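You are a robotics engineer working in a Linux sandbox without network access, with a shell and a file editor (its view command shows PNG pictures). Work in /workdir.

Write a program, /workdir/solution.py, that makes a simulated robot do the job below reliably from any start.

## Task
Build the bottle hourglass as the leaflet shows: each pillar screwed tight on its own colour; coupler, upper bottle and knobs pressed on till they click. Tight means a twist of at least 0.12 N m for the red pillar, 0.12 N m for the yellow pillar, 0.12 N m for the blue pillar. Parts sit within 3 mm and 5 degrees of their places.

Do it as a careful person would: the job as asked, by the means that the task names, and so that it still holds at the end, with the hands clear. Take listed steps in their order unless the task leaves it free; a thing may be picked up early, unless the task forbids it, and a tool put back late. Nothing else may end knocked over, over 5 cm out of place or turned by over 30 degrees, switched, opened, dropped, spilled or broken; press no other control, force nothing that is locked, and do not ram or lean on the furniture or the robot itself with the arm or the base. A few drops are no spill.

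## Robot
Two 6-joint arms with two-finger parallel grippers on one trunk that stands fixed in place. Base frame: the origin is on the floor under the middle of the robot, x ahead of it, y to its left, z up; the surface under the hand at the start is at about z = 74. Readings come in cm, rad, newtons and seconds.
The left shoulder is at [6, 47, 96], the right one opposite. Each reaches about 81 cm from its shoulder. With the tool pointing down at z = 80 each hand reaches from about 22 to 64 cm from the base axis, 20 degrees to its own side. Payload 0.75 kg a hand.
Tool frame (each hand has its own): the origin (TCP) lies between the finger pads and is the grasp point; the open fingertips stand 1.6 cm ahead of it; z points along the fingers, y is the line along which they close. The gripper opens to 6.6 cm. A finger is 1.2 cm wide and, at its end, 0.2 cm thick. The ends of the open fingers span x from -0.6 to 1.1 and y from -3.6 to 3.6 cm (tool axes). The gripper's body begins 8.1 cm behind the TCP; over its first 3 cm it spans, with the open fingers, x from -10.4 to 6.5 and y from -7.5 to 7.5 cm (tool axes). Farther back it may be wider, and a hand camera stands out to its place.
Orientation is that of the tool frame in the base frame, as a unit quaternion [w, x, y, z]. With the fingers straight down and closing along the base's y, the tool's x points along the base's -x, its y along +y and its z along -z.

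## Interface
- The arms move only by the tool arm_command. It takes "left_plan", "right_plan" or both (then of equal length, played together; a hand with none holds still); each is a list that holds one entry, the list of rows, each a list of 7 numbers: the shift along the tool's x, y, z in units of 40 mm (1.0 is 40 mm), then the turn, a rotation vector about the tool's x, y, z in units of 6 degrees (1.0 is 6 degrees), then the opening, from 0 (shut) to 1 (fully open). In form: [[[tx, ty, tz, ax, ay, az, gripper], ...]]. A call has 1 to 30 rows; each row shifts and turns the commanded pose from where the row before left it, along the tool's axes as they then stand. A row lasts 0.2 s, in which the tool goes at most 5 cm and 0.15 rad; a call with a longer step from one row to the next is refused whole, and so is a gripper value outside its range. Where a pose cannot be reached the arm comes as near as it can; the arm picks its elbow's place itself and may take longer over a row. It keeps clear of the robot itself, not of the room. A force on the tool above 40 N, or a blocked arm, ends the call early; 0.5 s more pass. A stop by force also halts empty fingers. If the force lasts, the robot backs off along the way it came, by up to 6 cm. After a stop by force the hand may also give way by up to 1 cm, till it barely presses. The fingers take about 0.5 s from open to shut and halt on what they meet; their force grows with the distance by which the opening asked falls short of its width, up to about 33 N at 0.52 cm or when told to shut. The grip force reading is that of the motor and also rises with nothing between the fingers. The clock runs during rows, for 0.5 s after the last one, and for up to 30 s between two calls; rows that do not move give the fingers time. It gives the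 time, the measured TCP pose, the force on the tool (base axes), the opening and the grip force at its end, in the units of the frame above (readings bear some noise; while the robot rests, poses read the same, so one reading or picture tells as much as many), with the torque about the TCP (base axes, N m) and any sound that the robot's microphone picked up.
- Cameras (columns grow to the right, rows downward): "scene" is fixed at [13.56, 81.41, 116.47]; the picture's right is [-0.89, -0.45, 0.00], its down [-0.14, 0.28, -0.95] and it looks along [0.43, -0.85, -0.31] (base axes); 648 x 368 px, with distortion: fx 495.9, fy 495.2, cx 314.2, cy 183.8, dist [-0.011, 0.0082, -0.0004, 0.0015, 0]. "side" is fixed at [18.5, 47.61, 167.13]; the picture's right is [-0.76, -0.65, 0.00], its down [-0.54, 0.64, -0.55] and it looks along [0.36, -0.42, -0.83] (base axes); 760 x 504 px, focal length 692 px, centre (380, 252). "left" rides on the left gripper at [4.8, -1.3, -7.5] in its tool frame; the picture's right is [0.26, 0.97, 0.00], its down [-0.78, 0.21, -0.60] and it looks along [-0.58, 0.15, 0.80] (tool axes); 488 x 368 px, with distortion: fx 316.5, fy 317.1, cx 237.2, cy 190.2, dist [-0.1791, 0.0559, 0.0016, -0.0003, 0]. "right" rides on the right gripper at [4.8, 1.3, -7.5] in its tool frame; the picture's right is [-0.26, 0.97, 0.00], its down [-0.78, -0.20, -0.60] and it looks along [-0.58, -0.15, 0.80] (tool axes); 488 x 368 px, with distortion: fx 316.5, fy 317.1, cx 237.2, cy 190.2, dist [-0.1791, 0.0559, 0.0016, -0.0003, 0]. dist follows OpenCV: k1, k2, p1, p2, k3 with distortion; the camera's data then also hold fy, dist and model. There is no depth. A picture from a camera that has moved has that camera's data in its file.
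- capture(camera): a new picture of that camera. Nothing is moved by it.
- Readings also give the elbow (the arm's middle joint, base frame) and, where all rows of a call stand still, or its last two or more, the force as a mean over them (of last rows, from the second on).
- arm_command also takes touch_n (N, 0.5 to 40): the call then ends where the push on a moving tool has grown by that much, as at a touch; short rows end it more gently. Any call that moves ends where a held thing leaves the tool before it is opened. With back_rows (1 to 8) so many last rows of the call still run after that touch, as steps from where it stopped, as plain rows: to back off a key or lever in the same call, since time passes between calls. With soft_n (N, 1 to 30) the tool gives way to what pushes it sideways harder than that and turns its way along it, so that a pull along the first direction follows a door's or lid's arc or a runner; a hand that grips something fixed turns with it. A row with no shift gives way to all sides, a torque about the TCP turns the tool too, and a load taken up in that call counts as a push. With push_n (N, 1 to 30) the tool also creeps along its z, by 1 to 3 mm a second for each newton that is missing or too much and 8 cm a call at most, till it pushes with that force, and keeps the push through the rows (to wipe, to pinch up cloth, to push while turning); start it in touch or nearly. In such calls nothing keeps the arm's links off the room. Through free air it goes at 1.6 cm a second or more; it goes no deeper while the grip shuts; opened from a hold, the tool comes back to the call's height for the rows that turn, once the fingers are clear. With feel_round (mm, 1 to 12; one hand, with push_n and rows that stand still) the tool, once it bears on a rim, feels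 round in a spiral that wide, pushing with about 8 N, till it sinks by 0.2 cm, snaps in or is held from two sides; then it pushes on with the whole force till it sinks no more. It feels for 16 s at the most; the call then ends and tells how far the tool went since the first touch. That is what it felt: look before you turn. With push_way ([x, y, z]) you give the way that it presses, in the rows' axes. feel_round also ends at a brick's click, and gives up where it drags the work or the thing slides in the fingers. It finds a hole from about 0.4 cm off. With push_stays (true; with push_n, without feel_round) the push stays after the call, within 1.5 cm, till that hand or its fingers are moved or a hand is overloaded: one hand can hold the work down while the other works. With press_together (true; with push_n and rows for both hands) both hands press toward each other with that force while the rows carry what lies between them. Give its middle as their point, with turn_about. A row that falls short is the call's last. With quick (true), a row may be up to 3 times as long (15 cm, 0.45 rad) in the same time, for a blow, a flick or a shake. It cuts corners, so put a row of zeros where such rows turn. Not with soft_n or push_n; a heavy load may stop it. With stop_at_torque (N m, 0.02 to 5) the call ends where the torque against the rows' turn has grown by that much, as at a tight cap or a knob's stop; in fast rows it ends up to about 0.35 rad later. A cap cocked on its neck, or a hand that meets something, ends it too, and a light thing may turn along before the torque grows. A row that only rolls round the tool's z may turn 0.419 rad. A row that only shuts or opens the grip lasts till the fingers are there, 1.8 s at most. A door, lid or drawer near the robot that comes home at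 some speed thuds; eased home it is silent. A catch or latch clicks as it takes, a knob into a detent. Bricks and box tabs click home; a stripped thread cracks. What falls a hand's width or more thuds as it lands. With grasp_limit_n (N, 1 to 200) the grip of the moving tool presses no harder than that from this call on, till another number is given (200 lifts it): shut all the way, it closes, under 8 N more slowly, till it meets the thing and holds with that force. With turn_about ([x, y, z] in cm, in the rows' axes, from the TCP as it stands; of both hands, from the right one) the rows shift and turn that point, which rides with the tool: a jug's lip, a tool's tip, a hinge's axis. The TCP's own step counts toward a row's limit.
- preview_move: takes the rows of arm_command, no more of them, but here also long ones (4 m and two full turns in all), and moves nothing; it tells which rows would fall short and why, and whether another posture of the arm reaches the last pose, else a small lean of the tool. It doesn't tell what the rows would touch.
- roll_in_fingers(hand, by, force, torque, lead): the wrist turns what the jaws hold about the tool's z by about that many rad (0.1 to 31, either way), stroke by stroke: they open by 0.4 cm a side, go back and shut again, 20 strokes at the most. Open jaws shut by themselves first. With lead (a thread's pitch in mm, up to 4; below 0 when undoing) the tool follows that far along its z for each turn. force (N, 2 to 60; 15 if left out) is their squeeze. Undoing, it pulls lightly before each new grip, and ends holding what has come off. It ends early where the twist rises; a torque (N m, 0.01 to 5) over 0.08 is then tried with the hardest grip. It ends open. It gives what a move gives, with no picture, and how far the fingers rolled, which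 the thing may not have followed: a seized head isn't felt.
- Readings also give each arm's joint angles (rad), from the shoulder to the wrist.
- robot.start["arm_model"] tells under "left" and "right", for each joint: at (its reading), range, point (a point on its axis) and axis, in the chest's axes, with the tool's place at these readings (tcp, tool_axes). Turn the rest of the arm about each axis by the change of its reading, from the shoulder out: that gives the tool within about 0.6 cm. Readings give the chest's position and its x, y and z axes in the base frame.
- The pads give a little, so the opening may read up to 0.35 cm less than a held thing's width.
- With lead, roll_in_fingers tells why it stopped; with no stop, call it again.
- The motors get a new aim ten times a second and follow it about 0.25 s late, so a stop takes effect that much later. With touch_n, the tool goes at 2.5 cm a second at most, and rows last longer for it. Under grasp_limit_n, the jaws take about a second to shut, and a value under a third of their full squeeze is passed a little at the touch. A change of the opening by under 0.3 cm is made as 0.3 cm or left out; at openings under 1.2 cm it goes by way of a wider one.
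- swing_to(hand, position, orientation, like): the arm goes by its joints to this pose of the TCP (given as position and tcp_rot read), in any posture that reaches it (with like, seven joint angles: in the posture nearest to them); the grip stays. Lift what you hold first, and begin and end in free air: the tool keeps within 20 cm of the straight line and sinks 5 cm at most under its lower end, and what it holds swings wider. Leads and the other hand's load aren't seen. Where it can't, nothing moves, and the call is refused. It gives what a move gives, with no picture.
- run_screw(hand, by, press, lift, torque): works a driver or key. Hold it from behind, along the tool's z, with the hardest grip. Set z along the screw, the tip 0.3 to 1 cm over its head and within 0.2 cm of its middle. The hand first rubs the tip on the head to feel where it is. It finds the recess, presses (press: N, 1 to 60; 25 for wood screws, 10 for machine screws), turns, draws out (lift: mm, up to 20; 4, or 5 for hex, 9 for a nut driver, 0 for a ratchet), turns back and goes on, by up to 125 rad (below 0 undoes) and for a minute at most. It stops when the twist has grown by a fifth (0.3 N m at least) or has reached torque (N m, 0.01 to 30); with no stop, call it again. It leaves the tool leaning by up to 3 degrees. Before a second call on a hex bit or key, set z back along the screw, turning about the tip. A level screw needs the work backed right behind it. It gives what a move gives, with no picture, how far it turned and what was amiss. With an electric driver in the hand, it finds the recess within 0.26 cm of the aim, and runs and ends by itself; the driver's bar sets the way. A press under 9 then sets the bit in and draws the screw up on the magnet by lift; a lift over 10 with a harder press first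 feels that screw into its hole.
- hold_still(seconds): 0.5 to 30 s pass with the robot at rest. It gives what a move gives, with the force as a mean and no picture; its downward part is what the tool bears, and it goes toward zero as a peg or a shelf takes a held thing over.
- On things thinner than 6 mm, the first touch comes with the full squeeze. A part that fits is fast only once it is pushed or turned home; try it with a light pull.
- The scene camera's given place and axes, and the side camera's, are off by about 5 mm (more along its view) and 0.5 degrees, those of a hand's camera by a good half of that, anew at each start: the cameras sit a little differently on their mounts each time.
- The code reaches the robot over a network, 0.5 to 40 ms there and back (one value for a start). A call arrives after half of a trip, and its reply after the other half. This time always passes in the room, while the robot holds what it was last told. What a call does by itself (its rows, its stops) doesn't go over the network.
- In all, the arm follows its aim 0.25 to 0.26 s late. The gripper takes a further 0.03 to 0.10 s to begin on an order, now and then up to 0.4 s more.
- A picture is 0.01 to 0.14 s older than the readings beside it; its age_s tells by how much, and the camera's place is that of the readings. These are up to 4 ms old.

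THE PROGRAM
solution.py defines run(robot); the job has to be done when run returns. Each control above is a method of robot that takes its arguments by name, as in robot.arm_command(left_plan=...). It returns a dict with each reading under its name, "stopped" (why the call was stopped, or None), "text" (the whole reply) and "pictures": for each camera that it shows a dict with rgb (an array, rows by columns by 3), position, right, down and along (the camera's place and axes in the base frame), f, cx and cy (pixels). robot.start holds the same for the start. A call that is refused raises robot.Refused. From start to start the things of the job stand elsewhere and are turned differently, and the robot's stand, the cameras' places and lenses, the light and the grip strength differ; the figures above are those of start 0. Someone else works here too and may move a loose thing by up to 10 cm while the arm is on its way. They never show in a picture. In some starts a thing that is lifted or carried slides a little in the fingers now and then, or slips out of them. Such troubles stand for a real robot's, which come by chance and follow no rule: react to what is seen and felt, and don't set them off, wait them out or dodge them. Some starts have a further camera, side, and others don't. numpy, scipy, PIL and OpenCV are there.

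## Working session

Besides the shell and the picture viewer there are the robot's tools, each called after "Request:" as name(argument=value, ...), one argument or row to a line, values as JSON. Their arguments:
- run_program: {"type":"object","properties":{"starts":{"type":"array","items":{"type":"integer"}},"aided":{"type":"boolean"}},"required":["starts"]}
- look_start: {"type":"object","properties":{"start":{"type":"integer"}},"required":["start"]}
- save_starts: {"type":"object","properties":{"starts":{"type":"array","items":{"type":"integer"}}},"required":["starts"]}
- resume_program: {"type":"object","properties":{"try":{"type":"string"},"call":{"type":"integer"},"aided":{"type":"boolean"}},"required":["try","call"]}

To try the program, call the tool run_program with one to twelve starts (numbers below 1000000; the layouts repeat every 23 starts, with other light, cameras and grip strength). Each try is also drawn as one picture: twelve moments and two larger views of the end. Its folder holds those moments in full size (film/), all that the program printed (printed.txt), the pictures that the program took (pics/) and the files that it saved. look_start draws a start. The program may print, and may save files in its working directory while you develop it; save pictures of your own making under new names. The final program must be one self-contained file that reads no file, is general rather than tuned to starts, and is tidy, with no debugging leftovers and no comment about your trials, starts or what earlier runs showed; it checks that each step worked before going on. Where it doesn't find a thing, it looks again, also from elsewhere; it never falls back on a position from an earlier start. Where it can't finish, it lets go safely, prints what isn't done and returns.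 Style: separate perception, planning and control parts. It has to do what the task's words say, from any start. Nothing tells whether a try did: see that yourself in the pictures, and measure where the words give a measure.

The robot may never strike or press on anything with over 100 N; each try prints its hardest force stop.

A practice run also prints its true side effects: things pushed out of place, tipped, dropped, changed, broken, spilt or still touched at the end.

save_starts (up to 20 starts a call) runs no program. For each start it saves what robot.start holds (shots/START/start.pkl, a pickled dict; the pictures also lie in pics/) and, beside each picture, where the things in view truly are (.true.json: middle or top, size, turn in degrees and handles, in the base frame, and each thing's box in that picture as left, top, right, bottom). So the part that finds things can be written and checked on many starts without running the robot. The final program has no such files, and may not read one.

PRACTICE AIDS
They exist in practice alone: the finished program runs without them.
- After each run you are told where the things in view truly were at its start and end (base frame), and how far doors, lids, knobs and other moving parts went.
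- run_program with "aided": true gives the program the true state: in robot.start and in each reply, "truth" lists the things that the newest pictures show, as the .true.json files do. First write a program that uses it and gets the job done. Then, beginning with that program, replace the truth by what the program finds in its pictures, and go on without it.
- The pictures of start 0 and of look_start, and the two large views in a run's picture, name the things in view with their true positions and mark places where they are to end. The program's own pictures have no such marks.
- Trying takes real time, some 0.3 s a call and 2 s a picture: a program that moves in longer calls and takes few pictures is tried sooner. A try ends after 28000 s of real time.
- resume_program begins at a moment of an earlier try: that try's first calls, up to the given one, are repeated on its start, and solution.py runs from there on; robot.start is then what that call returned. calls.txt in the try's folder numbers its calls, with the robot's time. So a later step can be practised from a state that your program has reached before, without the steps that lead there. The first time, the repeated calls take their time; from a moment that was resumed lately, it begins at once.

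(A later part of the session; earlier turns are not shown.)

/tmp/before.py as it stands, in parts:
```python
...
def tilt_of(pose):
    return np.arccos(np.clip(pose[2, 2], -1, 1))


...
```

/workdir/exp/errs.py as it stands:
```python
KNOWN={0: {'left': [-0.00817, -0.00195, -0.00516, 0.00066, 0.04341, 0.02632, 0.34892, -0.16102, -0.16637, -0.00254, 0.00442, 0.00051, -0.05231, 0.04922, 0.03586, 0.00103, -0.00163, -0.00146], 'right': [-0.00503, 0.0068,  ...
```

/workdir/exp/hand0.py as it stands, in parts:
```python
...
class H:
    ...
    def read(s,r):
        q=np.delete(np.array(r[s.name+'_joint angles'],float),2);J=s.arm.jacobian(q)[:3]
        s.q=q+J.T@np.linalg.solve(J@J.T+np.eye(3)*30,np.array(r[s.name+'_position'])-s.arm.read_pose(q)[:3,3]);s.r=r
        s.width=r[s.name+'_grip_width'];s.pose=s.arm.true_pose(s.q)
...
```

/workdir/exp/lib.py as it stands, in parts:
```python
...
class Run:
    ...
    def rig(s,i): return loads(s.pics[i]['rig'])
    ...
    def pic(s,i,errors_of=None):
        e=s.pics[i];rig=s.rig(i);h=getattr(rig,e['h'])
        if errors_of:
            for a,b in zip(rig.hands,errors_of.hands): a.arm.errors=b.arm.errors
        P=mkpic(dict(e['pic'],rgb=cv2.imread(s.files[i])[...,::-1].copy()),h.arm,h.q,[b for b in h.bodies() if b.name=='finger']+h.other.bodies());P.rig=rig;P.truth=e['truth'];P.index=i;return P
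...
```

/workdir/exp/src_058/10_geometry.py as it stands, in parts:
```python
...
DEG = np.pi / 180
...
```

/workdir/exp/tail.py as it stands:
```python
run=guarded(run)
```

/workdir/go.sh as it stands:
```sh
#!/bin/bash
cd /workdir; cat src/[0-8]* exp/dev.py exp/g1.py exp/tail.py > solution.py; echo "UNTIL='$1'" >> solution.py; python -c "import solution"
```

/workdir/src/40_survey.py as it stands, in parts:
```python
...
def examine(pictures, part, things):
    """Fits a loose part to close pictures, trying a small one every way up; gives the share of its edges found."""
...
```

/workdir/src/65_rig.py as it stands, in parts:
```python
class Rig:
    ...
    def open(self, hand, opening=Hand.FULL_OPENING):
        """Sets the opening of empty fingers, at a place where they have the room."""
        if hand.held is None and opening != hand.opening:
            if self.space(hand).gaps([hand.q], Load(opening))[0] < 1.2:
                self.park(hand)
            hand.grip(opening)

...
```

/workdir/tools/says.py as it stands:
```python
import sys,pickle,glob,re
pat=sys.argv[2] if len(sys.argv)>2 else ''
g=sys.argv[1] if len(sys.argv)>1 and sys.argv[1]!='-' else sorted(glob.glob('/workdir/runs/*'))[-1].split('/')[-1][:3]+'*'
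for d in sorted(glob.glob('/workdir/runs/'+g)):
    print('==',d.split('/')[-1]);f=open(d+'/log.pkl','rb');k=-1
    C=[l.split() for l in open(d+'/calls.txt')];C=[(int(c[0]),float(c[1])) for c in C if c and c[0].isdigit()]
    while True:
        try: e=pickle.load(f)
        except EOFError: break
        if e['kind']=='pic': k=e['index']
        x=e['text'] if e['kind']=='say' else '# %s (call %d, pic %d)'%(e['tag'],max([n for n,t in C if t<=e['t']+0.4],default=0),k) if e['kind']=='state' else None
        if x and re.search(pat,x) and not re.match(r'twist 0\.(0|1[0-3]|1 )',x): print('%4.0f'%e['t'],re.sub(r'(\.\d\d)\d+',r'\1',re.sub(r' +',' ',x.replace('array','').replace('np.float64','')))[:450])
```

```bash
cd /workdir && sed -n 58,130p src/75_steps.py; cat src/65_rig.py
```

```text
    hand.relax()
    rig.move_frame(shifted(rig.foot.pose, (transform(hand.pose, FINGERTIPS) - hole) * [1, 1, 0]))


def place_foot(rig):
    """Brings the foot to where the hands can work over it, and calibrates both arms there."""
    for _ in range(7):
        if np.linalg.norm(foot_path(rig.foot, rig.things, rig.left.arm.shoulder)[-1] - rig.foot.pose[:2, 3]) < 2:
            break
        hand = min(rig.hands,
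                   key=lambda hand: (hand.held is not None, np.linalg.norm(hand.arm.shoulder - rig.foot.middle)))
        try:
            slide_foot(rig, hand)
        except Setback as setback:
            print("Sliding the foot:", setback)
            say('SETBACK', setback)
        back_off(rig)
        find_frame(rig, hand)
    if len(rig.frame) == 1:
        for hand in rig.hands:
            calibrate(rig, hand, LOW_VIEWS, 16)


def release(hand, opening, way_out):
    hand.held = None
    hand.grip(opening)
    hand.way_out = hand.poses_at(way_out)
    hand.withdraw()


def set_down(rig, hand, poses):
    """Rests the held part at the first of some poses that the hand can give it."""
    part, space, grip = hand.held, rig.space(hand, alone=True), Grip(inverse(hand.hold), hand.width, hand.width + 1.2)
    stance = next(filter(None, (resting_stance(space, part, pose, grip) for pose in poses)), None)
    if stance is None:
        raise NoWay(f"there is no place for the {part.name}")
    rig.travel(hand, stance.loaded[-1], stance.loaded + stance.empty)
    hand.go_in(stance.loaded)
    hand.move(shifted(hand.way_out[0], -0.15 * UP), pace=0.5, force=-UP)
    hand.relax()
    release(hand, grip.opening, stance.empty)


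def put_away(rig, hand):
    """Frees a hand; where the fingers would meet the table first, the part is let go from just over it."""
    if hand.held is not None:
        poses = list(resting_places(rig.space(hand, alone=True), hand.held))
        set_down(rig, hand, [shifted(pose, rise * UP) for rise in (0, 0.4, 1.2) for pose in poses])


def take(rig, hand, part, transfer):
    """Grips a loose part and lifts it into free air."""
    stance, grip = transfer.stance, transfer.grip
    rig.open(hand, transfer.opening)
    rig.travel(hand, stance.empty[-1], stance.empty + stance.loaded)
    motion = sight_part(rig, hand, part)
    hand.go_in(stance.empty, motion)
    motion = sight_part(rig, hand, part) @ motion
    around = hand.poses_at([stance.q], motion)[0]
    hand.home_in(around, 0.1)
    if np.linalg.norm((hand.pose - around)[:3, 3]) > 0.4:
        raise Setback(f"something keeps the fingers from the {part.name}")
    hand.grip(0)
    say('took', part.name, hand.width, grip.width, round(np.arcsin(-grip.pose[2, 2]) / DEG), stance.merit)
    if not max(grip.width - 0.5, 0.3 * grip.width) < hand.width < grip.width + 0.6:
        hand.grip(transfer.opening)
        raise Setback(f"the fingers missed the {part.name}")
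    hand.held, hand.hold, hand.gripped = part, inverse(grip.pose), hand.width
    hand.attempts, hand.drifts = 0, []
    hand.way_out = hand.poses_at(stance.loaded, motion)
    hand.withdraw()




class Rig:
    """Both hands, and what is known of the things round them.

    The frame is the foot with all that is on it; loose are the pillars and knobs that are not yet tight or clicked.
    """

    UNSEEN = Body("all that may stand on the table", box((18, 100), (-80, 80), (0, 99)), np.eye(4))

    def __init__(self, robot):
        self.left, self.right = self.hands = [Hand(robot, name, robot.start) for name in ("left", "right")]
        self.left.other, self.right.other = self.right, self.left
        self.calibration = Calibration([hand.arm for hand in self.hands])
        self.foot, self.setbacks = Body("foot", FOOT), 0
        self.parts = leaflet(self.foot)
        self.frame, self.trays, self.unseen = [self.foot], [], [self.UNSEEN]
        self.loose = {part for part in self.parts if part.shape in (KNOB, *PILLARS.values())}

    @property
    def things(self):
        return [body for body in [self.foot, *self.trays, *self.parts] if body.pose is not None]

    def hand_for(self, part):
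        return self.left if part.side == LEFT else self.right

    def space(self, hand, without=(), alone=False):
        things = [body for body in self.things if body is not hand.held and body not in without]
        things += [Body("cage", CAGE, self.foot.pose)] * (len(self.frame) > 2)
        things += [] if alone else hand.other.bodies()
        return Space(hand.arm, ROOM + self.unseen + things, 0.25 * min(self.setbacks, 3))

    def travel(self, hand, q, beyond=(), first=True):
        """Swings a hand through free air to a posture.

        If it has the first right, the other one makes way, also for the postures beyond.
        """
        if first and Space(hand.arm, hand.other.bodies()).gaps([q, *beyond], hand.load, False).min() < Space.FAR:
            self.park(hand.other)
        route = self.space(hand).route(hand.goal, q, hand.load)
        if route is None and first:
            self.park(hand.other)
            route = self.space(hand).route(hand.goal, q, hand.load)
        if route is None:
            raise NoWay(f"there is no free way for the {hand.name} hand")
        hand.swing(route)

    def park(self, hand):
        spot = np.array([30, 33 * hand.arm.side, 108])
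        q = hand.arm.nearest_posture(make_pose(spot, leaning(heading(spot - hand.arm.shoulder), 70 * DEG)), np.zeros(6))
        hand.withdraw()
        if np.abs(q - hand.goal).max() > 0.1:
            self.travel(hand, q, first=False)

    def open(self, hand, opening=Hand.FULL_OPENING):
        """Sets the opening of empty fingers, at a place where they have the room."""
        if hand.held is None and opening != hand.opening:
            if self.space(hand).gaps([hand.q], Load(opening))[0] < 1.2:
                self.park(hand)
            hand.grip(opening)

    def view(self, hand, target, distance, swerve=0, elevation=60, roll=0):
        """A picture of a place, or None if the hand cannot take it so."""
        self.open(hand)
        space = self.space(hand, alone=True)
        q = nearest_view(space, np.array(target, float), distance, swerve, elevation, roll, hand.load)
        if q is None:
            return None
        try:
            self.travel(hand, q)
        except NoWay:
            return None
        return hand.shoot()

    def move_frame(self, foot_pose):
        motion = foot_pose @ np.linalg.inv(self.foot.pose)
        for body in self.frame:
            body.pose = motion @ body.pose
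```

```bash
cd /workdir && cat > exp/s1.py <<'E'
exec(open('/workdir/exp/lib.py').read())
say=lambda *a:print(*a)
R=Run('061_start931')
# smoke test: examine for every part using the two pictures preceding each 'neighbours' line
L=R.log;n=0
for i,e in enumerate(L):
    if e['kind']=='say' and e['text'].startswith('neighbours'):
        ps=[x for x in L[:i] if x['kind']=='pic'][-2:]
        P=[R.pic(p['index']) for p in ps];rig=P[-1].rig
        part=next(p for p in rig.parts if p not in rig.frame)
        t=time.time();s=examine(P,part,rig.things);print(part.name,round(s,2),part.middle,round(tilt_of(part.pose)/DEG),round(time.time()-t,1))
E
python exp/s1.py
```

```text
red pillar 0.84 [65.21 24.15 86.01] 0 0.4
yellow pillar 0.83 [65.26 16.08 86.  ] 0 0.4
blue pillar 0.82 [65.09 32.16 86.04] 0 0.4
blue pillar 0.63 [31.54 26.81 75.39] 88 0.4
lower cup 0.75 [ 46.11 -17.26  75.66] 0 5.8
sand bottle 0.73 [ 58.42 -22.14  79.12] 0 0.4
coupler 0.74 [ 53.75 -31.34  76.1 ] 0 3.0
empty bottle 0.66 [ 61.15 -30.52  79.07] 0 0.5
upper cup 0.82 [ 41.14 -35.1   75.72] 0 5.6
yoke 0.89 [53.12 18.67 76.02] 0 0.4
collar on the red pillar 0.8 [39.29 20.24 74.41] 0 1.9
collar on the yellow pillar 0.81 [47.16 34.86 75.01] 0 1.9
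collar on the blue pillar 0.83 [67.92 27.75 75.01] 0 1.8
knob on the red pillar 0.86 [39.72 38.56 75.3 ] 0 2.7
knob on the yellow pillar 0.9 [54.2  29.33 75.92] 0 2.9
knob on the blue pillar 0.88 [62.62 19.69 75.94] 0 2.7
```

```bash
cd /workdir && ./go.sh '' && echo "INJECT=[[0,1,2,3,3],[4,5,6,7,7,8],[9,10,11,12,13,14]];SWAPS=6" >> solution.py && python -c "import solution"
```

```text
(no output)
```

Request:
run_program(
  starts=[1380,1381,1382,1384,1385,1386,1391,1392,1393,1394,1398,1400],
)

```text
start 1380: the program ran to its end; ended at 3065 s after 1579 calls; force stops 0; side effects: none; picture: runs/064_start1380/film.png
truly, at the start (base frame, cm): hourglass foot middle [48.5, -2.0, 75.1], turned -175.0 degrees; brass collar middle [55.7, 34.2, 75.0], turned -33.0 degrees; brass collar middle [52.1, 29.6, 75.0], turned 156.0 degrees; brass collar middle [59.3, 28.3, 75.0], turned 40.0 degrees; three-armed yoke middle [51.6, 18.5, 76.0], turned 90.0 degrees; cork cup middle [56.2, -39.0, 75.7], turned 158.0 degrees; cork cup middle [44.2, -34.7, 75.7], turned -88.0 degrees; sand-filled mini bottle middle [58.0, -21.0, 79.1], turned -74.0 degrees; red pillar middle [65.0, 24.0, 86.0], turned -90.0 degrees; ball knob middle [60.5, 20.6, 75.7], turned -84.0 degrees; yellow pillar middle [65.0, 16.0, 86.0], turned -90.0 degrees; ball knob middle [39.0, 24.1, 75.1], turned 58.0 degrees; blue pillar middle [65.0, 32.0, 86.0], turned -90.0 degrees; ball knob middle [64.8, 38.4, 75.1], turned -118.0 degrees; neck coupler middle [64.7, -35.6, 76.1], turned -172.0 degrees; empty mini bottle middle [60.6, -29.7, 79.1], turned -83.0 degrees
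truly, at the end (base frame, cm): hourglass foot middle [31.5, 5.5, 75.1], turned -151.0 degrees; brass collar middle [55.7, 34.2, 75.0], turned -33.0 degrees; brass collar middle [52.1, 29.6, 75.0], turned 156.0 degrees; brass collar middle [59.3, 28.3, 75.0], turned 40.0 degrees; three-armed yoke middle [51.6, 18.5, 76.0], turned 90.0 degrees; cork cup middle [56.2, -39.0, 75.7], turned 158.0 degrees; cork cup middle [44.2, -34.7, 75.7], turned -88.0 degrees; sand-filled mini bottle middle [58.0, -21.0, 79.1], turned -74.0 degrees; red pillar middle [34.2, 0.6, 86.8], turned -132.0 degrees; ball knob middle [60.5, 20.6, 75.7], turned -84.0 degrees; yellow pillar middle [34.4, 10.2, 86.8], turned -120.0 degrees; ball knob middle [39.0, 24.1, 75.1], turned 58.0 degrees; blue pillar middle [55.8, 51.9, 75.0], turned 64.0 degrees; ball knob middle [64.8, 38.4, 75.1], turned -118.0 degrees; neck coupler middle [64.7, -35.6, 76.1], turned -172.0 degrees; empty mini bottle middle [60.6, -29.7, 79.1], turned -83.0 degrees
Setback: the blue pillar slipped out of the fingers
Setback: the blue pillar is not to be seen
Setback: the blue pillar is not to be seen
Setback: the blue pillar is not to be seen
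Setback: the blue pillar is not to be seen
Setback: the blue pillar cannot be taken as it lies
Setback: the blue pillar is not to be seen
Setback: the blue pillar cannot be taken as it lies
Setback: the blue pillar cannot be taken as it lies
Setback: the blue pillar is not to be seen
Setback: the blue pillar is not to be seen
Setback: the blue pillar is not to be seen

start 1381: the program ran to its end; ended at 1871 s after 1296 calls; force stops 0; side effects: none; picture: runs/064_start1381/film.png
truly, at the start (base frame, cm): hourglass foot middle [46.3, -2.0, 75.1], turned -107.0 degrees; brass collar middle [39.4, 27.0, 74.4], turned -173.0 degrees; brass collar middle [62.0, 28.3, 75.0], turned 112.0 degrees; brass collar middle [62.1, 20.5, 75.0], turned -175.0 degrees; three-armed yoke middle [51.6, 18.5, 76.0], turned 90.0 degrees; cork cup middle [49.1, -38.7, 75.7], turned -164.0 degrees; cork cup middle [40.9, -34.2, 75.7], turned -103.0 degrees; sand-filled mini bottle middle [56.4, -28.7, 79.1], turned 117.0 degrees; red pillar middle [65.0, 24.0, 86.0], turned -90.0 degrees; ball knob middle [53.0, 34.9, 75.7], turned -78.0 degrees; yellow pillar middle [65.0, 16.0, 86.0], turned -90.0 degrees; ball knob middle [57.3, 32.0, 75.7], turned 155.0 degrees; blue pillar middle [65.0, 32.0, 86.0], turned -90.0 degrees; ball knob middle [46.7, 27.3, 75.7], turned 76.0 degrees; neck coupler middle [46.4, -22.9, 76.1], turned -8.0 degrees; empty mini bottle middle [58.1, -38.3, 79.1], turned -103.0 degrees
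truly, at the end (base frame, cm): hourglass foot middle [32.0, 3.8, 75.1], turned -92.0 degrees; brass collar middle [37.6, 3.6, 96.7], turned 87.0 degrees; brass collar middle [29.0, -0.9, 96.7], turned 35.0 degrees; brass collar middle [29.4, 8.8, 96.7], turned 128.0 degrees; three-armed yoke middle [31.3, 2.7, 95.8], turned 148.0 degrees; cork cup middle [32.0, 3.8, 76.4], turned -69.0 degrees; cork cup middle [32.0, 3.8, 94.9], turned 149.0 degrees; sand-filled mini bottle middle [32.0, 3.8, 81.1], turned -143.0 degrees; red pillar middle [37.6, 3.6, 86.8], turned -118.0 degrees; ball knob middle [37.6, 3.6, 98.3], turned -11.0 degrees; yellow pillar middle [29.4, 8.8, 86.8], turned -145.0 degrees; ball knob middle [29.4, 8.8, 98.3], turned 106.0 degrees; blue pillar middle [29.0, -0.9, 86.8], turned 10.0 degrees; ball knob middle [29.0, -0.9, 98.3], turned -150.0 degrees; neck coupler middle [32.0, 3.8, 85.7], turned 44.0 degrees; empty mini bottle middle [32.0, 3.8, 90.3], turned -64.0 degrees
Setback: the lower cup slipped out of the fingers
Setback: the fingers missed the lower cup
Setback: the fingers missed the lower cup
Setback: the upper cup slipped out of the fingers
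Setback: the collar on the red pillar slipped out of the fingers

start 1382: the program ran to its end; ended at 3017 s after 2333 calls; force stops 0; side effects: none; picture: runs/064_start1382/film.png
truly, at the start (base frame, cm): hourglass foot middle [47.1, -6.5, 75.1], turned -82.0 degrees; brass collar middle [41.6, 19.2, 75.0], turned -43.0 degrees; brass collar middle [53.3, 33.5, 74.4], turned -164.0 degrees; brass collar middle [47.0, 23.6, 75.0], turned 109.0 degrees; three-armed yoke middle [51.3, 11.9, 76.0], turned 92.0 degrees; cork cup middle [45.2, -31.2, 75.7], turned 29.0 degrees; cork cup middle [40.6, -39.1, 75.7], turned -95.0 degrees; sand-filled mini bottle middle [56.5, -33.7, 79.1], turned -22.0 degrees; red pillar middle [64.5, 17.8, 86.0], turned -88.0 degrees; ball knob middle [56.6, 21.8, 75.7], turned 175.0 degrees; yellow pillar middle [64.8, 9.8, 86.0], turned -88.0 degrees; ball knob middle [61.0, 9.2, 75.7], turned 68.0 degrees; blue pillar middle [64.3, 25.8, 86.0], turned -88.0 degrees; ball knob middle [54.8, 26.7, 75.7], turned 47.0 degrees; neck coupler middle [53.4, -27.4, 76.1], turned -70.0 degrees; empty mini bottle middle [49.8, -41.4, 79.1], turned -41.0 degrees
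truly, at the end (base frame, cm): hourglass foot middle [29.6, 3.4, 75.1], turned -75.0 degrees; brass collar middle [41.6, 19.2, 75.0], turned -43.0 degrees; brass collar middle [53.3, 33.5, 74.4], turned -164.0 degrees; brass collar middle [46.9, 23.6, 75.0], turned 109.0 degrees; three-armed yoke middle [51.1, 12.2, 76.2], turned 97.0 degrees; cork cup middle [29.7, 3.4, 76.4], turned 113.0 degrees; cork cup middle [29.7, 3.5, 94.9], turned -66.0 degrees; sand-filled mini bottle middle [29.7, 3.4, 81.1], turned 127.0 degrees; red pillar middle [35.0, 4.8, 86.8], turned -113.0 degrees; ball knob middle [56.6, 21.8, 75.7], turned 175.0 degrees; yellow pillar middle [25.7, 7.4, 86.8], turned -141.0 degrees; ball knob middle [61.0, 9.2, 75.7], turned 68.0 degrees; blue pillar middle [28.2, -2.0, 86.8], turned -76.0 degrees; ball knob middle [54.4, 27.0, 75.7], turned 55.0 degrees; neck coupler middle [29.7, 3.4, 85.7], turned 63.0 degrees; empty mini bottle middle [29.7, 3.5, 90.3], turned 124.0 degrees
Setback: the blue pillar slipped out of the fingers
Setback: the yoke is not to be seen
Setback: the yoke is not to be seen
Setback: the yoke is not to be seen
Setback: the yoke is not to be seen
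Setback: the yoke is not to be seen
Setback: the yoke is not to be seen
Setback: the yoke is not to be seen
Setback: the yoke is not to be seen
Setback: the yoke is not to be seen
Setback: the yoke is not to be seen
Setback: the yoke is not to be seen
Setback: the yoke is not to be seen

start 1384: the program ran to its end; ended at 2515 s after 1837 calls; force stops 0; side effects: hourglass blue is still touched; picture: runs/064_start1384/film.png
truly, at the start (base frame, cm): hourglass foot middle [48.4, -7.4, 75.1], turned -88.0 degrees; brass collar middle [55.6, 4.7, 74.4], turned -109.0 degrees; brass collar middle [52.1, 22.4, 75.0], turned 83.0 degrees; brass collar middle [56.5, 29.3, 75.0], turned -88.0 degrees; three-armed yoke middle [51.6, 13.5, 76.0], turned 90.0 degrees; cork cup middle [42.4, -29.8, 75.7], turned 14.0 degrees; cork cup middle [45.3, -40.0, 75.7], turned -91.0 degrees; sand-filled mini bottle middle [65.3, -26.2, 79.1], turned 150.0 degrees; red pillar middle [65.0, 19.0, 86.0], turned -90.0 degrees; ball knob middle [42.6, 14.3, 75.7], turned -142.0 degrees; yellow pillar middle [65.0, 11.0, 86.0], turned -90.0 degrees; ball knob middle [61.1, 23.1, 75.7], turned -157.0 degrees; blue pillar middle [65.0, 27.0, 86.0], turned -90.0 degrees; ball knob middle [42.0, 4.9, 75.1], turned 108.0 degrees; neck coupler middle [54.2, -31.8, 76.1], turned -179.0 degrees; empty mini bottle middle [60.1, -35.0, 79.1], turned -175.0 degrees
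truly, at the end (base frame, cm): hourglass foot middle [30.1, 3.0, 75.1], turned -76.0 degrees; brass collar middle [55.6, 4.7, 74.4], turned -109.0 degrees; brass collar middle [52.1, 22.4, 75.0], turned 83.0 degrees; brass collar middle [56.5, 29.3, 75.0], turned -88.0 degrees; three-armed yoke middle [51.6, 13.5, 76.0], turned 90.0 degrees; cork cup middle [42.4, -29.8, 75.7], turned 14.0 degrees; cork cup middle [45.3, -40.0, 75.7], turned -91.0 degrees; sand-filled mini bottle middle [65.3, -26.2, 79.1], turned 150.0 degrees; red pillar middle [35.5, 4.3, 86.8], turned -121.0 degrees; ball knob middle [42.6, 14.3, 75.7], turned -142.0 degrees; yellow pillar middle [66.4, 23.5, 77.5], turned 176.0 degrees; ball knob middle [61.1, 23.1, 75.7], turned -157.0 degrees; blue pillar middle [27.3, 10.4, 86.4], turned 178.0 degrees; ball knob middle [42.0, 4.9, 75.1], turned 108.0 degrees; neck coupler middle [54.2, -31.8, 76.1], turned -179.0 degrees; empty mini bottle middle [60.1, -35.0, 79.1], turned -175.0 degrees
Setback: the yellow pillar slipped out of the fingers
Setback: the yellow pillar does not get tight
Setback: the yellow pillar does not get tight
Setback: the yellow pillar does not get tight
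Setback: the yellow pillar does not get tight
Setback: the yellow pillar does not get tight
Setback: the yellow pillar does not get tight
Setback: the yellow pillar does not get tight
Setback: the yellow pillar does not get tight
Setback: the yellow pillar does not get tight
Setback: the yellow pillar is no longer where it was
Setback: the yellow pillar is no longer where it was

start 1385: the program ran to its end; ended at 2575 s after 1907 calls; force stops 0; side effects: none; picture: runs/064_start1385/film.png
truly, at the start (base frame, cm): hourglass foot middle [45.7, -2.1, 75.1], turned 94.0 degrees; brass collar middle [58.0, 28.1, 75.0], turned -54.0 degrees; brass collar middle [60.1, 15.6, 75.0], turned 41.0 degrees; brass collar middle [44.0, 38.0, 74.4], turned -11.0 degrees; three-armed yoke middle [51.6, 18.5, 76.0], turned 90.0 degrees; cork cup middle [41.2, -31.1, 75.7], turned -101.0 degrees; cork cup middle [45.3, -38.6, 75.7], turned -80.0 degrees; sand-filled mini bottle middle [61.1, -25.9, 79.1], turned -133.0 degrees; red pillar middle [65.0, 24.0, 86.0], turned -90.0 degrees; ball knob middle [34.0, 28.1, 75.1], turned 90.0 degrees; yellow pillar middle [65.0, 16.0, 86.0], turned -90.0 degrees; ball knob middle [43.2, 17.5, 75.7], turned -19.0 degrees; blue pillar middle [65.0, 32.0, 86.0], turned -90.0 degrees; ball knob middle [61.3, 34.9, 75.7], turned -171.0 degrees; neck coupler middle [53.1, -28.6, 76.1], turned 125.0 degrees; empty mini bottle middle [53.1, -36.8, 79.1], turned -120.0 degrees
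truly, at the end (base frame, cm): hourglass foot middle [32.7, 4.3, 75.1], turned 102.0 degrees; brass collar middle [58.0, 28.1, 75.0], turned -54.0 degrees; brass collar middle [60.1, 15.6, 75.0], turned 41.0 degrees; brass collar middle [44.0, 38.0, 74.4], turned -11.0 degrees; three-armed yoke middle [51.6, 18.5, 76.0], turned 90.0 degrees; cork cup middle [41.2, -31.1, 75.7], turned -101.0 degrees; cork cup middle [45.3, -38.6, 75.7], turned -80.0 degrees; sand-filled mini bottle middle [61.1, -25.9, 79.1], turned -133.0 degrees; red pillar middle [51.4, 30.1, 75.9], turned 72.0 degrees; ball knob middle [34.0, 28.1, 75.1], turned 90.0 degrees; yellow pillar middle [65.0, 16.0, 86.0], turned -90.0 degrees; ball knob middle [43.2, 17.5, 75.7], turned -19.0 degrees; blue pillar middle [27.3, 3.1, 86.7], turned 167.0 degrees; ball knob middle [61.3, 34.9, 75.7], turned -171.0 degrees; neck coupler middle [53.1, -28.6, 76.1], turned 125.0 degrees; empty mini bottle middle [53.1, -36.8, 79.1], turned -120.0 degrees
Setback: the red pillar slipped out of the fingers
Setback: the red pillar does not get tight
Setback: the red pillar does not get tight
Setback: the red pillar does not get tight
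Setback: the red pillar does not get tight
Setback: the red pillar does not get tight
Setback: the red pillar does not get tight
Setback: the red pillar does not get tight
Setback: the red pillar does not get tight
Setback: the red pillar does not get tight
Setback: the red pillar does not get tight
Setback: the red pillar does not get tight

start 1386: the program ran to its end; ended at 1647 s after 1161 calls; force stops 0; side effects: none; picture: runs/064_start1386/film.png
truly, at the start (base frame, cm): hourglass foot middle [56.6, 0.9, 75.1], turned 178.0 degrees; brass collar middle [39.2, 22.2, 74.4], turned -79.0 degrees; brass collar middle [42.8, 26.0, 75.0], turned 94.0 degrees; brass collar middle [55.4, 28.9, 75.0], turned 73.0 degrees; three-armed yoke middle [51.6, 18.5, 76.0], turned 90.0 degrees; cork cup middle [61.5, -21.3, 75.7], turned 178.0 degrees; cork cup middle [41.5, -30.1, 75.7], turned -111.0 degrees; sand-filled mini bottle middle [52.7, -21.8, 79.1], turned 32.0 degrees; red pillar middle [65.0, 24.0, 86.0], turned -90.0 degrees; ball knob middle [42.7, 17.7, 75.7], turned -86.0 degrees; yellow pillar middle [65.0, 16.0, 86.0], turned -90.0 degrees; ball knob middle [60.0, 17.0, 75.7], turned -47.0 degrees; blue pillar middle [65.0, 32.0, 86.0], turned -90.0 degrees; ball knob middle [59.7, 34.3, 75.7], turned -167.0 degrees; neck coupler middle [49.3, -34.0, 76.1], turned -23.0 degrees; empty mini bottle middle [58.0, -36.4, 79.1], turned -111.0 degrees
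truly, at the end (base frame, cm): hourglass foot middle [31.5, 4.1, 75.1], turned 163.0 degrees; brass collar middle [29.9, -1.2, 96.7], turned 54.0 degrees; brass collar middle [27.7, 8.2, 96.7], turned -133.0 degrees; brass collar middle [36.9, 5.4, 96.7], turned -18.0 degrees; three-armed yoke middle [31.1, 2.8, 95.8], turned 163.0 degrees; cork cup middle [31.5, 4.1, 76.4], turned -94.0 degrees; cork cup middle [31.5, 4.1, 94.9], turned 120.0 degrees; sand-filled mini bottle middle [31.5, 4.1, 81.1], turned 27.0 degrees; red pillar middle [29.9, -1.2, 86.8], turned -141.0 degrees; ball knob middle [29.9, -1.2, 98.3], turned 48.0 degrees; yellow pillar middle [37.0, 5.4, 86.8], turned -123.0 degrees; ball knob middle [37.0, 5.4, 98.3], turned -69.0 degrees; blue pillar middle [27.7, 8.2, 86.8], turned -137.0 degrees; ball knob middle [27.7, 8.2, 98.3], turned 56.0 degrees; neck coupler middle [31.5, 4.1, 85.7], turned 25.0 degrees; empty mini bottle middle [31.5, 4.0, 90.3], turned -59.0 degrees
Setback: the lower cup slipped out of the fingers
Setback: the sand bottle slipped out of the fingers
Setback: the collar on the yellow pillar slipped out of the fingers

start 1391: the program ran to its end; ended at 1079 s after 692 calls; force stops 0; side effects: none; picture: runs/064_start1391/film.png
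truly, at the start (base frame, cm): hourglass foot middle [46.8, -1.9, 75.1], turned -64.0 degrees; brass collar middle [39.2, 20.1, 74.4], turned -108.0 degrees; brass collar middle [67.9, 27.6, 75.0], turned 15.0 degrees; brass collar middle [47.2, 34.7, 75.0], turned -15.0 degrees; three-armed yoke middle [51.6, 18.5, 76.0], turned 90.0 degrees; cork cup middle [45.7, -17.4, 75.7], turned 67.0 degrees; cork cup middle [40.8, -35.2, 75.7], turned -98.0 degrees; sand-filled mini bottle middle [58.2, -22.2, 79.1], turned 28.0 degrees; red pillar middle [65.0, 24.0, 86.0], turned -90.0 degrees; ball knob middle [54.1, 29.1, 75.7], turned -122.0 degrees; yellow pillar middle [65.0, 16.0, 86.0], turned -90.0 degrees; ball knob middle [62.6, 19.5, 75.7], turned -8.0 degrees; blue pillar middle [65.0, 32.0, 86.0], turned -90.0 degrees; ball knob middle [39.8, 38.4, 75.1], turned 64.0 degrees; neck coupler middle [53.4, -31.4, 76.1], turned 131.0 degrees; empty mini bottle middle [60.7, -30.7, 79.1], turned 53.0 degrees
truly, at the end (base frame, cm): hourglass foot middle [28.5, 1.7, 75.1], turned -39.0 degrees; brass collar middle [36.9, 19.6, 74.4], turned -141.0 degrees; brass collar middle [65.4, 25.6, 75.0], turned 15.0 degrees; brass collar middle [44.6, 32.7, 75.0], turned -15.0 degrees; three-armed yoke middle [49.1, 16.4, 76.0], turned 94.0 degrees; cork cup middle [45.7, -17.4, 75.7], turned 67.0 degrees; cork cup middle [40.8, -35.2, 75.7], turned -98.0 degrees; sand-filled mini bottle middle [58.2, -22.2, 79.1], turned 28.0 degrees; red pillar middle [32.1, 6.0, 86.8], turned -123.0 degrees; ball knob middle [51.5, 27.1, 75.7], turned -122.0 degrees; yellow pillar middle [23.0, 2.6, 86.8], turned -84.0 degrees; ball knob middle [60.1, 17.5, 75.7], turned -8.0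 degrees; blue pillar middle [24.6, 6.1, 76.9], turned 33.0 degrees; ball knob middle [39.8, 38.4, 75.1], turned 64.0 degrees; neck coupler middle [53.4, -31.4, 76.1], turned 131.0 degrees; empty mini bottle middle [60.7, -30.7, 79.1], turned 53.0 degrees
Setback: the red pillar is not seen over its seat
Setback: the red pillar is not seen over its seat
Setback: the red pillar is no longer where it was
Setback: the blue pillar is no longer where it was
Setback: the blue pillar is no longer where it was
Backing off: the left arm cannot follow the line
Setback: the blue pillar is no longer where it was
Setback: the blue pillar is no longer where it was
Setback: the blue pillar is no longer where it was
Setback: the blue pillar is no longer where it was
Setback: the blue pillar is no longer where it was
Setback: the blue pillar is no longer where it was
Setback: the blue pillar is no longer where it was
Setback: the blue pillar is no longer where it was
Setback: the blue pillar is no longer where it was
Setback: the blue pillar is no longer where it was

start 1392: the program ran to its end; ended at 991 s after 737 calls; force stops 0; side effects: none; picture: runs/064_start1392/film.png
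truly, at the start (base frame, cm): hourglass foot middle [47.5, -0.1, 75.1], turned -93.0 degrees; brass collar middle [46.8, 38.4, 74.4], turned 79.0 degrees; brass collar middle [65.2, 9.9, 74.4], turned 43.0 degrees; brass collar middle [39.3, 24.6, 74.4], turned -112.0 degrees; three-armed yoke middle [51.6, 18.5, 76.0], turned 90.0 degrees; cork cup middle [39.4, -17.6, 75.7], turned 60.0 degrees; cork cup middle [43.3, -32.3, 75.7], turned -93.0 degrees; sand-filled mini bottle middle [54.4, -33.8, 79.1], turned 118.0 degrees; red pillar middle [65.0, 24.0, 86.0], turned -90.0 degrees; ball knob middle [39.1, 29.9, 75.1], turned -22.0 degrees; yellow pillar middle [65.0, 16.0, 86.0], turned -90.0 degrees; ball knob middle [61.0, 25.8, 75.7], turned -88.0 degrees; blue pillar middle [65.0, 32.0, 86.0], turned -90.0 degrees; ball knob middle [67.4, 27.7, 75.7], turned -98.0 degrees; neck coupler middle [40.0, -25.6, 76.1], turned 90.0 degrees; empty mini bottle middle [50.3, -16.9, 79.1], turned 176.0 degrees
truly, at the end (base frame, cm): hourglass foot middle [33.3, 3.7, 75.1], turned -87.0 degrees; brass collar middle [46.8, 38.4, 74.4], turned 79.0 degrees; brass collar middle [65.2, 9.9, 74.4], turned 43.0 degrees; brass collar middle [39.3, 24.6, 74.4], turned -112.0 degrees; three-armed yoke middle [51.6, 18.5, 76.0], turned 90.0 degrees; cork cup middle [33.3, 3.7, 76.4], turned -168.0 degrees; cork cup middle [43.4, -32.3, 75.7], turned -93.0 degrees; sand-filled mini bottle middle [53.4, -34.7, 79.1], turned 121.0 degrees; red pillar middle [38.9, 4.0, 86.8], turned -142.0 degrees; ball knob middle [39.1, 29.9, 75.1], turned -22.0 degrees; yellow pillar middle [30.2, 8.4, 86.8], turned -111.0 degrees; ball knob middle [61.0, 25.8, 75.7], turned -88.0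 degrees; blue pillar middle [30.7, -1.3, 86.8], turned -73.0 degrees; ball knob middle [67.4, 27.7, 75.7], turned -98.0 degrees; neck coupler middle [40.0, -25.6, 76.1], turned 90.0 degrees; empty mini bottle middle [50.3, -16.9, 79.1], turned 176.0 degrees
Setback: the red pillar does not go onto its seat
Setback: the red pillar does not go onto its seat
Setback: the lower cup slipped out of the fingers

start 1393: the program ran to its end; ended at 1818 s after 1236 calls; force stops 0; side effects: none; picture: runs/064_start1393/film.png
truly, at the start (base frame, cm): hourglass foot middle [49.4, -5.4, 75.1], turned -82.0 degrees; brass collar middle [58.2, 28.3, 75.0], turned 98.0 degrees; brass collar middle [50.9, 33.4, 74.4], turned 106.0 degrees; brass collar middle [52.4, 25.8, 75.0], turned -80.0 degrees; three-armed yoke middle [51.6, 13.5, 76.0], turned 90.0 degrees; cork cup middle [46.4, -21.7, 75.7], turned -119.0 degrees; cork cup middle [44.2, -40.3, 75.7], turned -81.0 degrees; sand-filled mini bottle middle [60.3, -22.7, 79.1], turned -43.0 degrees; red pillar middle [65.0, 19.0, 86.0], turned -90.0 degrees; ball knob middle [39.1, 29.1, 75.1], turned 56.0 degrees; yellow pillar middle [65.0, 11.0, 86.0], turned -90.0 degrees; ball knob middle [61.6, 15.2, 75.7], turned 59.0 degrees; blue pillar middle [65.0, 27.0, 86.0], turned -90.0 degrees; ball knob middle [42.4, 15.1, 75.7], turned -12.0 degrees; neck coupler middle [51.6, -35.7, 76.1], turned 105.0 degrees; empty mini bottle middle [60.8, -32.0, 79.1], turned 174.0 degrees
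truly, at the end (base frame, cm): hourglass foot middle [30.6, 2.5, 75.1], turned -74.0 degrees; brass collar middle [29.3, -2.9, 96.7], turned 47.0 degrees; brass collar middle [36.0, 4.0, 96.7], turned -44.0 degrees; brass collar middle [26.6, 6.4, 96.7], turned -123.0 degrees; three-armed yoke middle [29.6, 3.4, 95.8], turned 46.0 degrees; cork cup middle [30.6, 2.5, 76.4], turned 1.0 degrees; cork cup middle [30.6, 2.5, 94.9], turned -171.0 degrees; sand-filled mini bottle middle [30.7, 2.5, 81.1], turned -44.0 degrees; red pillar middle [36.0, 4.0, 86.8], turned -119.0 degrees; ball knob middle [26.6, 6.4, 98.3], turned -161.0 degrees; yellow pillar middle [26.6, 6.4, 86.8], turned -159.0 degrees; ball knob middle [29.3, -3.0, 98.3], turned 4.0 degrees; blue pillar middle [29.3, -3.0, 86.8], turned -90.0 degrees; ball knob middle [36.0, 4.0, 98.3], turned 127.0 degrees; neck coupler middle [30.7, 2.5, 85.7], turned 165.0 degrees; empty mini bottle middle [30.7, 2.5, 90.3], turned -142.0 degrees
Setback: the lower cup slipped out of the fingers
Setback: the right arm fell short
Setback: the sand bottle slipped out of the fingers
Setback: the right arm fell short
Setback: the knob on the yellow pillar slipped out of the fingers

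start 1394: the program ran to its end; ended at 2675 s after 2017 calls; force stops 0; side effects: none; picture: runs/064_start1394/film.png
truly, at the start (base frame, cm): hourglass foot middle [48.6, -2.7, 75.1], turned -78.0 degrees; brass collar middle [49.8, 37.2, 74.4], turned -31.0 degrees; brass collar middle [50.0, 30.5, 75.0], turned -157.0 degrees; brass collar middle [58.7, 32.0, 75.0], turned -144.0 degrees; three-armed yoke middle [51.5, 17.5, 76.0], turned 92.0 degrees; cork cup middle [50.2, -37.8, 75.7], turned -14.0 degrees; cork cup middle [41.9, -34.9, 75.7], turned -96.0 degrees; sand-filled mini bottle middle [56.7, -21.3, 79.1], turned -28.0 degrees; red pillar middle [64.7, 23.5, 86.0], turned -88.0 degrees; ball knob middle [59.8, 21.9, 75.7], turned 73.0 degrees; yellow pillar middle [65.0, 15.5, 86.0], turned -88.0 degrees; ball knob middle [42.5, 39.2, 75.0], turned 11.0 degrees; blue pillar middle [64.4, 31.5, 86.0], turned -88.0 degrees; ball knob middle [58.1, 27.8, 75.7], turned 123.0 degrees; neck coupler middle [63.4, -28.3, 76.1], turned -3.0 degrees; empty mini bottle middle [49.2, -19.9, 79.1], turned 133.0 degrees
truly, at the end (base frame, cm): hourglass foot middle [31.9, 3.6, 75.1], turned -66.0 degrees; brass collar middle [49.8, 37.2, 74.4], turned -31.0 degrees; brass collar middle [50.0, 30.5, 75.0], turned -157.0 degrees; brass collar middle [58.7, 32.0, 75.0], turned -144.0 degrees; three-armed yoke middle [51.5, 17.4, 76.0], turned 95.0 degrees; cork cup middle [50.2, -37.8, 75.7], turned -14.0 degrees; cork cup middle [41.9, -34.9, 75.7], turned -96.0 degrees; sand-filled mini bottle middle [56.7, -21.3, 79.1], turned -28.0 degrees; red pillar middle [37.0, 5.9, 86.8], turned -124.0 degrees; ball knob middle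 [62.6, 25.1, 75.7], turned 30.0 degrees; yellow pillar middle [56.8, 28.6, 75.6], turned -142.0 degrees; ball knob middle [42.5, 39.2, 75.0], turned 11.0 degrees; blue pillar middle [27.3, 6.8, 86.7], turned 151.0 degrees; ball knob middle [59.3, 28.9, 75.7], turned 132.0 degrees; neck coupler middle [63.4, -28.3, 76.1], turned -3.0 degrees; empty mini bottle middle [49.2, -19.9, 79.1], turned 133.0 degrees
Setback: the yellow pillar slipped out of the fingers
Setback: the yellow pillar does not get tight
Setback: the yellow pillar does not get tight
Setback: the yellow pillar does not get tight
Setback: the yellow pillar does not get tight
Setback: the yellow pillar does not get tight
Setback: the yellow pillar does not get tight
Setback: the yellow pillar does not get tight
Setback: the yellow pillar does not get tight
Setback: the yellow pillar does not get tight
Setback: the yellow pillar does not get tight
Setback: the yellow pillar does not get tight

start 1398: the program ran to its end; ended at 1660 s after 1163 calls; force stops 0; side effects: none; picture: runs/064_start1398/film.png
truly, at the start (base frame, cm): hourglass foot middle [52.6, -2.6, 75.1], turned 8.0 degrees; brass collar middle [44.1, 17.9, 75.0], turned -68.0 degrees; brass collar middle [39.8, 29.5, 74.4], turned 113.0 degrees; brass collar middle [40.0, 38.2, 74.4], turned -73.0 degrees; three-armed yoke middle [52.1, 17.3, 76.0], turned 90.0 degrees; cork cup middle [51.2, -35.8, 75.7], turned -16.0 degrees; cork cup middle [41.3, -38.0, 75.7], turned -81.0 degrees; sand-filled mini bottle middle [55.3, -24.2, 79.1], turned -77.0 degrees; red pillar middle [65.5, 22.7, 86.0], turned -90.0 degrees; ball knob middle [57.2, 33.4, 75.7], turned -108.0 degrees; yellow pillar middle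 [65.4, 14.7, 86.0], turned -90.0 degrees; ball knob middle [54.8, 27.2, 75.7], turned -88.0 degrees; blue pillar middle [65.5, 30.7, 86.0], turned -90.0 degrees; ball knob middle [61.8, 28.5, 75.7], turned 14.0 degrees; neck coupler middle [62.1, -29.4, 76.1], turned -64.0 degrees; empty mini bottle middle [47.1, -26.8, 79.1], turned 55.0 degrees
truly, at the end (base frame, cm): hourglass foot middle [31.6, 4.6, 75.1], turned 15.0 degrees; brass collar middle [37.0, 3.2, 96.7], turned -89.0 degrees; brass collar middle [27.6, 0.7, 96.7], turned -136.0 degrees; brass collar middle [30.1, 10.0, 96.7], turned 72.0 degrees; three-armed yoke middle [30.7, 3.7, 95.8], turned 135.0 degrees; cork cup middle [31.6, 4.6, 76.4], turned 37.0 degrees; cork cup middle [31.6, 4.6, 94.9], turned 168.0 degrees; sand-filled mini bottle middle [31.5, 4.6, 81.1], turned -54.0 degrees; red pillar middle [30.1, 10.0, 86.8], turned -138.0 degrees; ball knob middle [27.6, 0.7, 98.3], turned 118.0 degrees; yellow pillar middle [27.6, 0.7, 86.8], turned -54.0 degrees; ball knob middle [37.0, 3.2, 98.3], turned -145.0 degrees; blue pillar middle [37.0, 3.2, 86.8], turned 144.0 degrees; ball knob middle [30.1, 10.0, 98.3], turned -6.0 degrees; neck coupler middle [31.5, 4.6, 85.7], turned 27.0 degrees; empty mini bottle middle [31.5, 4.6, 90.3], turned -13.0 degrees
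Setback: the lower cup slipped out of the fingers
Setback: the yoke slipped out of the fingers
Setback: the knob on the red pillar slipped out of the fingers

start 1400: the program ran to its end; ended at 1728 s after 1233 calls; force stops 0; side effects: none; picture: runs/064_start1400/film.png
truly, at the start (base frame, cm): hourglass foot middle [46.0, -0.1, 75.1], turned -90.0 degrees; brass collar middle [39.2, 16.9, 75.0], turned -136.0 degrees; brass collar middle [39.6, 24.5, 75.0], turned -139.0 degrees; brass collar middle [41.0, 38.3, 75.0], turned 90.0 degrees; three-armed yoke middle [48.5, 21.4, 76.0], turned 85.0 degrees; cork cup middle [47.8, -23.8, 75.7], turned -33.0 degrees; cork cup middle [45.4, -38.4, 75.7], turned -76.0 degrees; sand-filled mini bottle middle [57.4, -24.5, 79.1], turned 19.0 degrees; red pillar middle [62.2, 25.8, 86.0], turned -95.0 degrees; ball knob middle [44.5, 32.1, 75.7], turned 177.0 degrees; yellow pillar middle [61.6, 17.8, 86.0], turned -95.0 degrees; ball knob middle [54.5, 35.5, 75.7], turned -120.0 degrees; blue pillar middle [62.9, 33.8, 86.0], turned -95.0 degrees; ball knob middle [61.9, 11.8, 75.2], turned 175.0 degrees; neck coupler middle [65.2, -26.4, 76.1], turned -168.0 degrees; empty mini bottle middle [57.2, -34.3, 79.1], turned 21.0 degrees
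truly, at the end (base frame, cm): hourglass foot middle [33.5, 4.4, 75.1], turned -89.0 degrees; brass collar middle [30.8, -0.5, 96.7], turned -51.0 degrees; brass collar middle [39.1, 4.6, 96.7], turned -10.0 degrees; brass collar middle [30.6, 9.2, 96.7], turned -106.0 degrees; three-armed yoke middle [32.9, 5.6, 95.8], turned 31.0 degrees; cork cup middle [33.5, 4.4, 76.4], turned 3.0 degrees; cork cup middle [33.5, 4.4, 94.9], turned 120.0 degrees; sand-filled mini bottle middle [33.6, 4.4, 81.1], turned 117.0 degrees; red pillar middle [39.1, 4.6, 86.8], turned -79.0 degrees; ball knob middle [39.1, 4.6, 98.3], turned 102.0 degrees; yellow pillar middle [30.6, 9.2, 86.8], turned -125.0 degrees; ball knob middle [30.6, 9.2, 98.3], turned -109.0 degrees; blue pillar middle [30.9, -0.5, 86.8], turned -94.0 degrees; ball knob middle [30.9, -0.5, 98.3], turned -175.0 degrees; neck coupler middle [33.6, 4.4, 85.7], turned -98.0 degrees; empty mini bottle middle [33.5, 4.4, 90.3], turned 74.0 degrees
Setback: the lower cup slipped out of the fingers
Setback: the yoke slipped out of the fingers
Setback: the knob on the red pillar slipped out of the fingers
```

```bash
cd /workdir; python tools/says.py '064*' 'INJECT|DROP|EXC' | cut -c1-520
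```

```text
== 064_start1380
   0 INJECT ['blue pillar', 'collar on the blue pillar', 'sand bottle'] 1
 575 DROP blue pillar [62.14 33.79 94.55]
3065 EXC ^^^ / File "solution.py", line 2670, in persist / return step(rig, *arguments) / File "solution.py", line 2683, in fit_up_to / mount(rig, part) / ~~~~~^^^^^^^^^^^ / File "solution.py", line 2530, in mount / search(rig, hand, part) / ~~~~~~^^^^^^^^^^^^^^^^^ / File "solution.py", line 2125, in search / raise Setback(f"the {part.name} is not to be seen") / <run_path>.Setback: the blue pillar is not to be seen / 
== 064_start1381
   0 INJECT ['lower cup', 'upper cup', 'collar on the red pillar'] 4
 743 DROP lower cup [ 46.51 -41.83 89.84]
1219 DROP upper cup [ 40.86 -34.59 88.55]
1384 DROP collar on the red pillar [40.03 27.09 89.89]
== 064_start1382
   0 INJECT ['blue pillar', 'yoke', 'knob on the red pillar'] 0
 566 DROP blue pillar [62.88 24.45 96.2 ]
3017 EXC ^^^^^^^^^^ / File "solution.py", line 2670, in persist / return step(rig, *arguments) / File "solution.py", line 2683, in fit_up_to / mount(rig, part) / ~~~~~^^^^^^^^^^^ / File "solution.py", line 2530, in mount / search(rig, hand, part) / ~~~~~~^^^^^^^^^^^^^^^^^ / File "solution.py", line 2125, in search / raise Setback(f"the {part.name} is not to be seen") / <run_path>.Setback: the yoke is not to be seen / 
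== 064_start1384
   0 INJECT ['collar on the red pillar', 'yellow pillar', 'yoke'] 3
 405 DROP yellow pillar [ 64.48 10.87 104.91]
2515 EXC ss_on if part.clicks else tighten)(rig, part) / ~~~~~~~~~~~~~~~~~~~~~~~~~~~~~~~~~~~~~~^^^^^^^^^^^ / File "solution.py", line 2635, in tighten / hand.go_in(way, sight_part(rig, hand, pillar)) / ~~~~~~~~~~^^^^^^^^^^^^^^^^^^^ / File "solution.py", line 2145, in sight_part / raise Setback(f"the {part.name} is no longer where it was") / <run_path>.Setback: the yellow pillar is no longer where it was / 
== 064_start1385
   0 INJECT ['red pillar', 'collar on the blue pillar', 'yoke'] 3
 222 DROP red pillar [ 62.85 24.71 100.14]
2575 EXC ~~~~~~~^^^^^^^^^^^^^^^^^ / File "solution.py", line 2670, in persist / return step(rig, *arguments) / File "solution.py", line 2685, in fit_up_to / (press_on if part.clicks else tighten)(rig, part) / ~~~~~~~~~~~~~~~~~~~~~~~~~~~~~~~~~~~~~~^^^^^^^^^^^ / File "solution.py", line 2648, in tighten / raise Setback(f"the {pillar.name} does not get tight") / <run_path>.Setback: the red pillar does not get tight / 
== 064_start1386
   0 INJECT ['lower cup', 'collar on the yellow pillar', 'sand bottle'] 4
 771 DROP lower cup [ 34.97 -13.34 89.55]
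 862 DROP sand bottle [ 50.76 -22.59 89.87]
1306 DROP collar on the yellow pillar [55.01 29.74 91.15]
== 064_start1391
   0 INJECT ['red pillar', 'collar on the yellow pillar', 'upper cup'] 2
 232 DROP red pillar [62.66 24.72 89.83]
1079 EXC ress_on if part.clicks else tighten)(rig, part) / ~~~~~~~~~~~~~~~~~~~~~~~~~~~~~~~~~~~~~~^^^^^^^^^^^ / File "solution.py", line 2635, in tighten / hand.go_in(way, sight_part(rig, hand, pillar)) / ~~~~~~~~~~^^^^^^^^^^^^^^^^^^^ / File "solution.py", line 2145, in sight_part / raise Setback(f"the {part.name} is no longer where it was") / <run_path>.Setback: the blue pillar is no longer where it was / 
== 064_start1392
   0 INJECT ['collar on the blue pillar', 'lower cup', 'sand bottle'] 1
 879 DROP lower cup [ 36.23 -17.66 86.75]
 982 DROP sand bottle [ 51.04 -35.4 92.97]
 991 EXC g, part) / ~~~~~^^^^^^^^^^^ / File "solution.py", line 2538, in mount / stance = bring(rig, hand, part) / File "solution.py", line 2834, in bring2 / return b0(rig,hand,part) / File "solution.py", line 2418, in bring / frame = sight_load(rig, hand) / File "solution.py", line 2228, in sight_load / frame, load = sight_frame(rig, hand) / ^^^^^^^^^^^ / ValueError: not enough values to unpack (expected 2, got 1) / 
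== 064_start1393
   0 INJECT ['lower cup', 'sand bottle', 'knob on the yellow pillar'] 2
 776 DROP lower cup [ 46.19 -32.13 84.03]
 897 DROP sand bottle [ 57.78 -23.54 95.65]
1566 DROP knob on the yellow pillar [40.35 29.25 94.96]
== 064_start1394
   0 INJECT ['yellow pillar', 'yoke', 'knob on the red pillar'] 5
 379 DROP yellow pillar [63.04 16.36 96.52]
2675 EXC ~~~~~~~^^^^^^^^^^^^^^^^^ / File "solution.py", line 2670, in persist / return step(rig, *arguments) / File "solution.py", line 2685, in fit_up_to / (press_on if part.clicks else tighten)(rig, part) / ~~~~~~~~~~~~~~~~~~~~~~~~~~~~~~~~~~~~~~^^^^^^^^^^^ / File "solution.py", line 2648, in tighten / raise Setback(f"the {pillar.name} does not get tight") / <run_path>.Setback: the yellow pillar does not get tight / 
== 064_start1398
   0 INJECT ['lower cup', 'yoke', 'knob on the red pillar'] 3
 699 DROP lower cup [ 53.77 -39.13 89.14]
1082 DROP yoke [49.52 17.19 90.8 ]
1428 DROP knob on the red pillar [60.99 28.66 84.68]
== 064_start1400
   0 INJECT ['lower cup', 'yoke', 'knob on the red pillar'] 4
 756 DROP lower cup [ 47.41 -27.11 88.88]
1133 DROP yoke [52.09 24.73 90.66]
1510 DROP knob on the red pillar [44.93 32.74 94.42]
```

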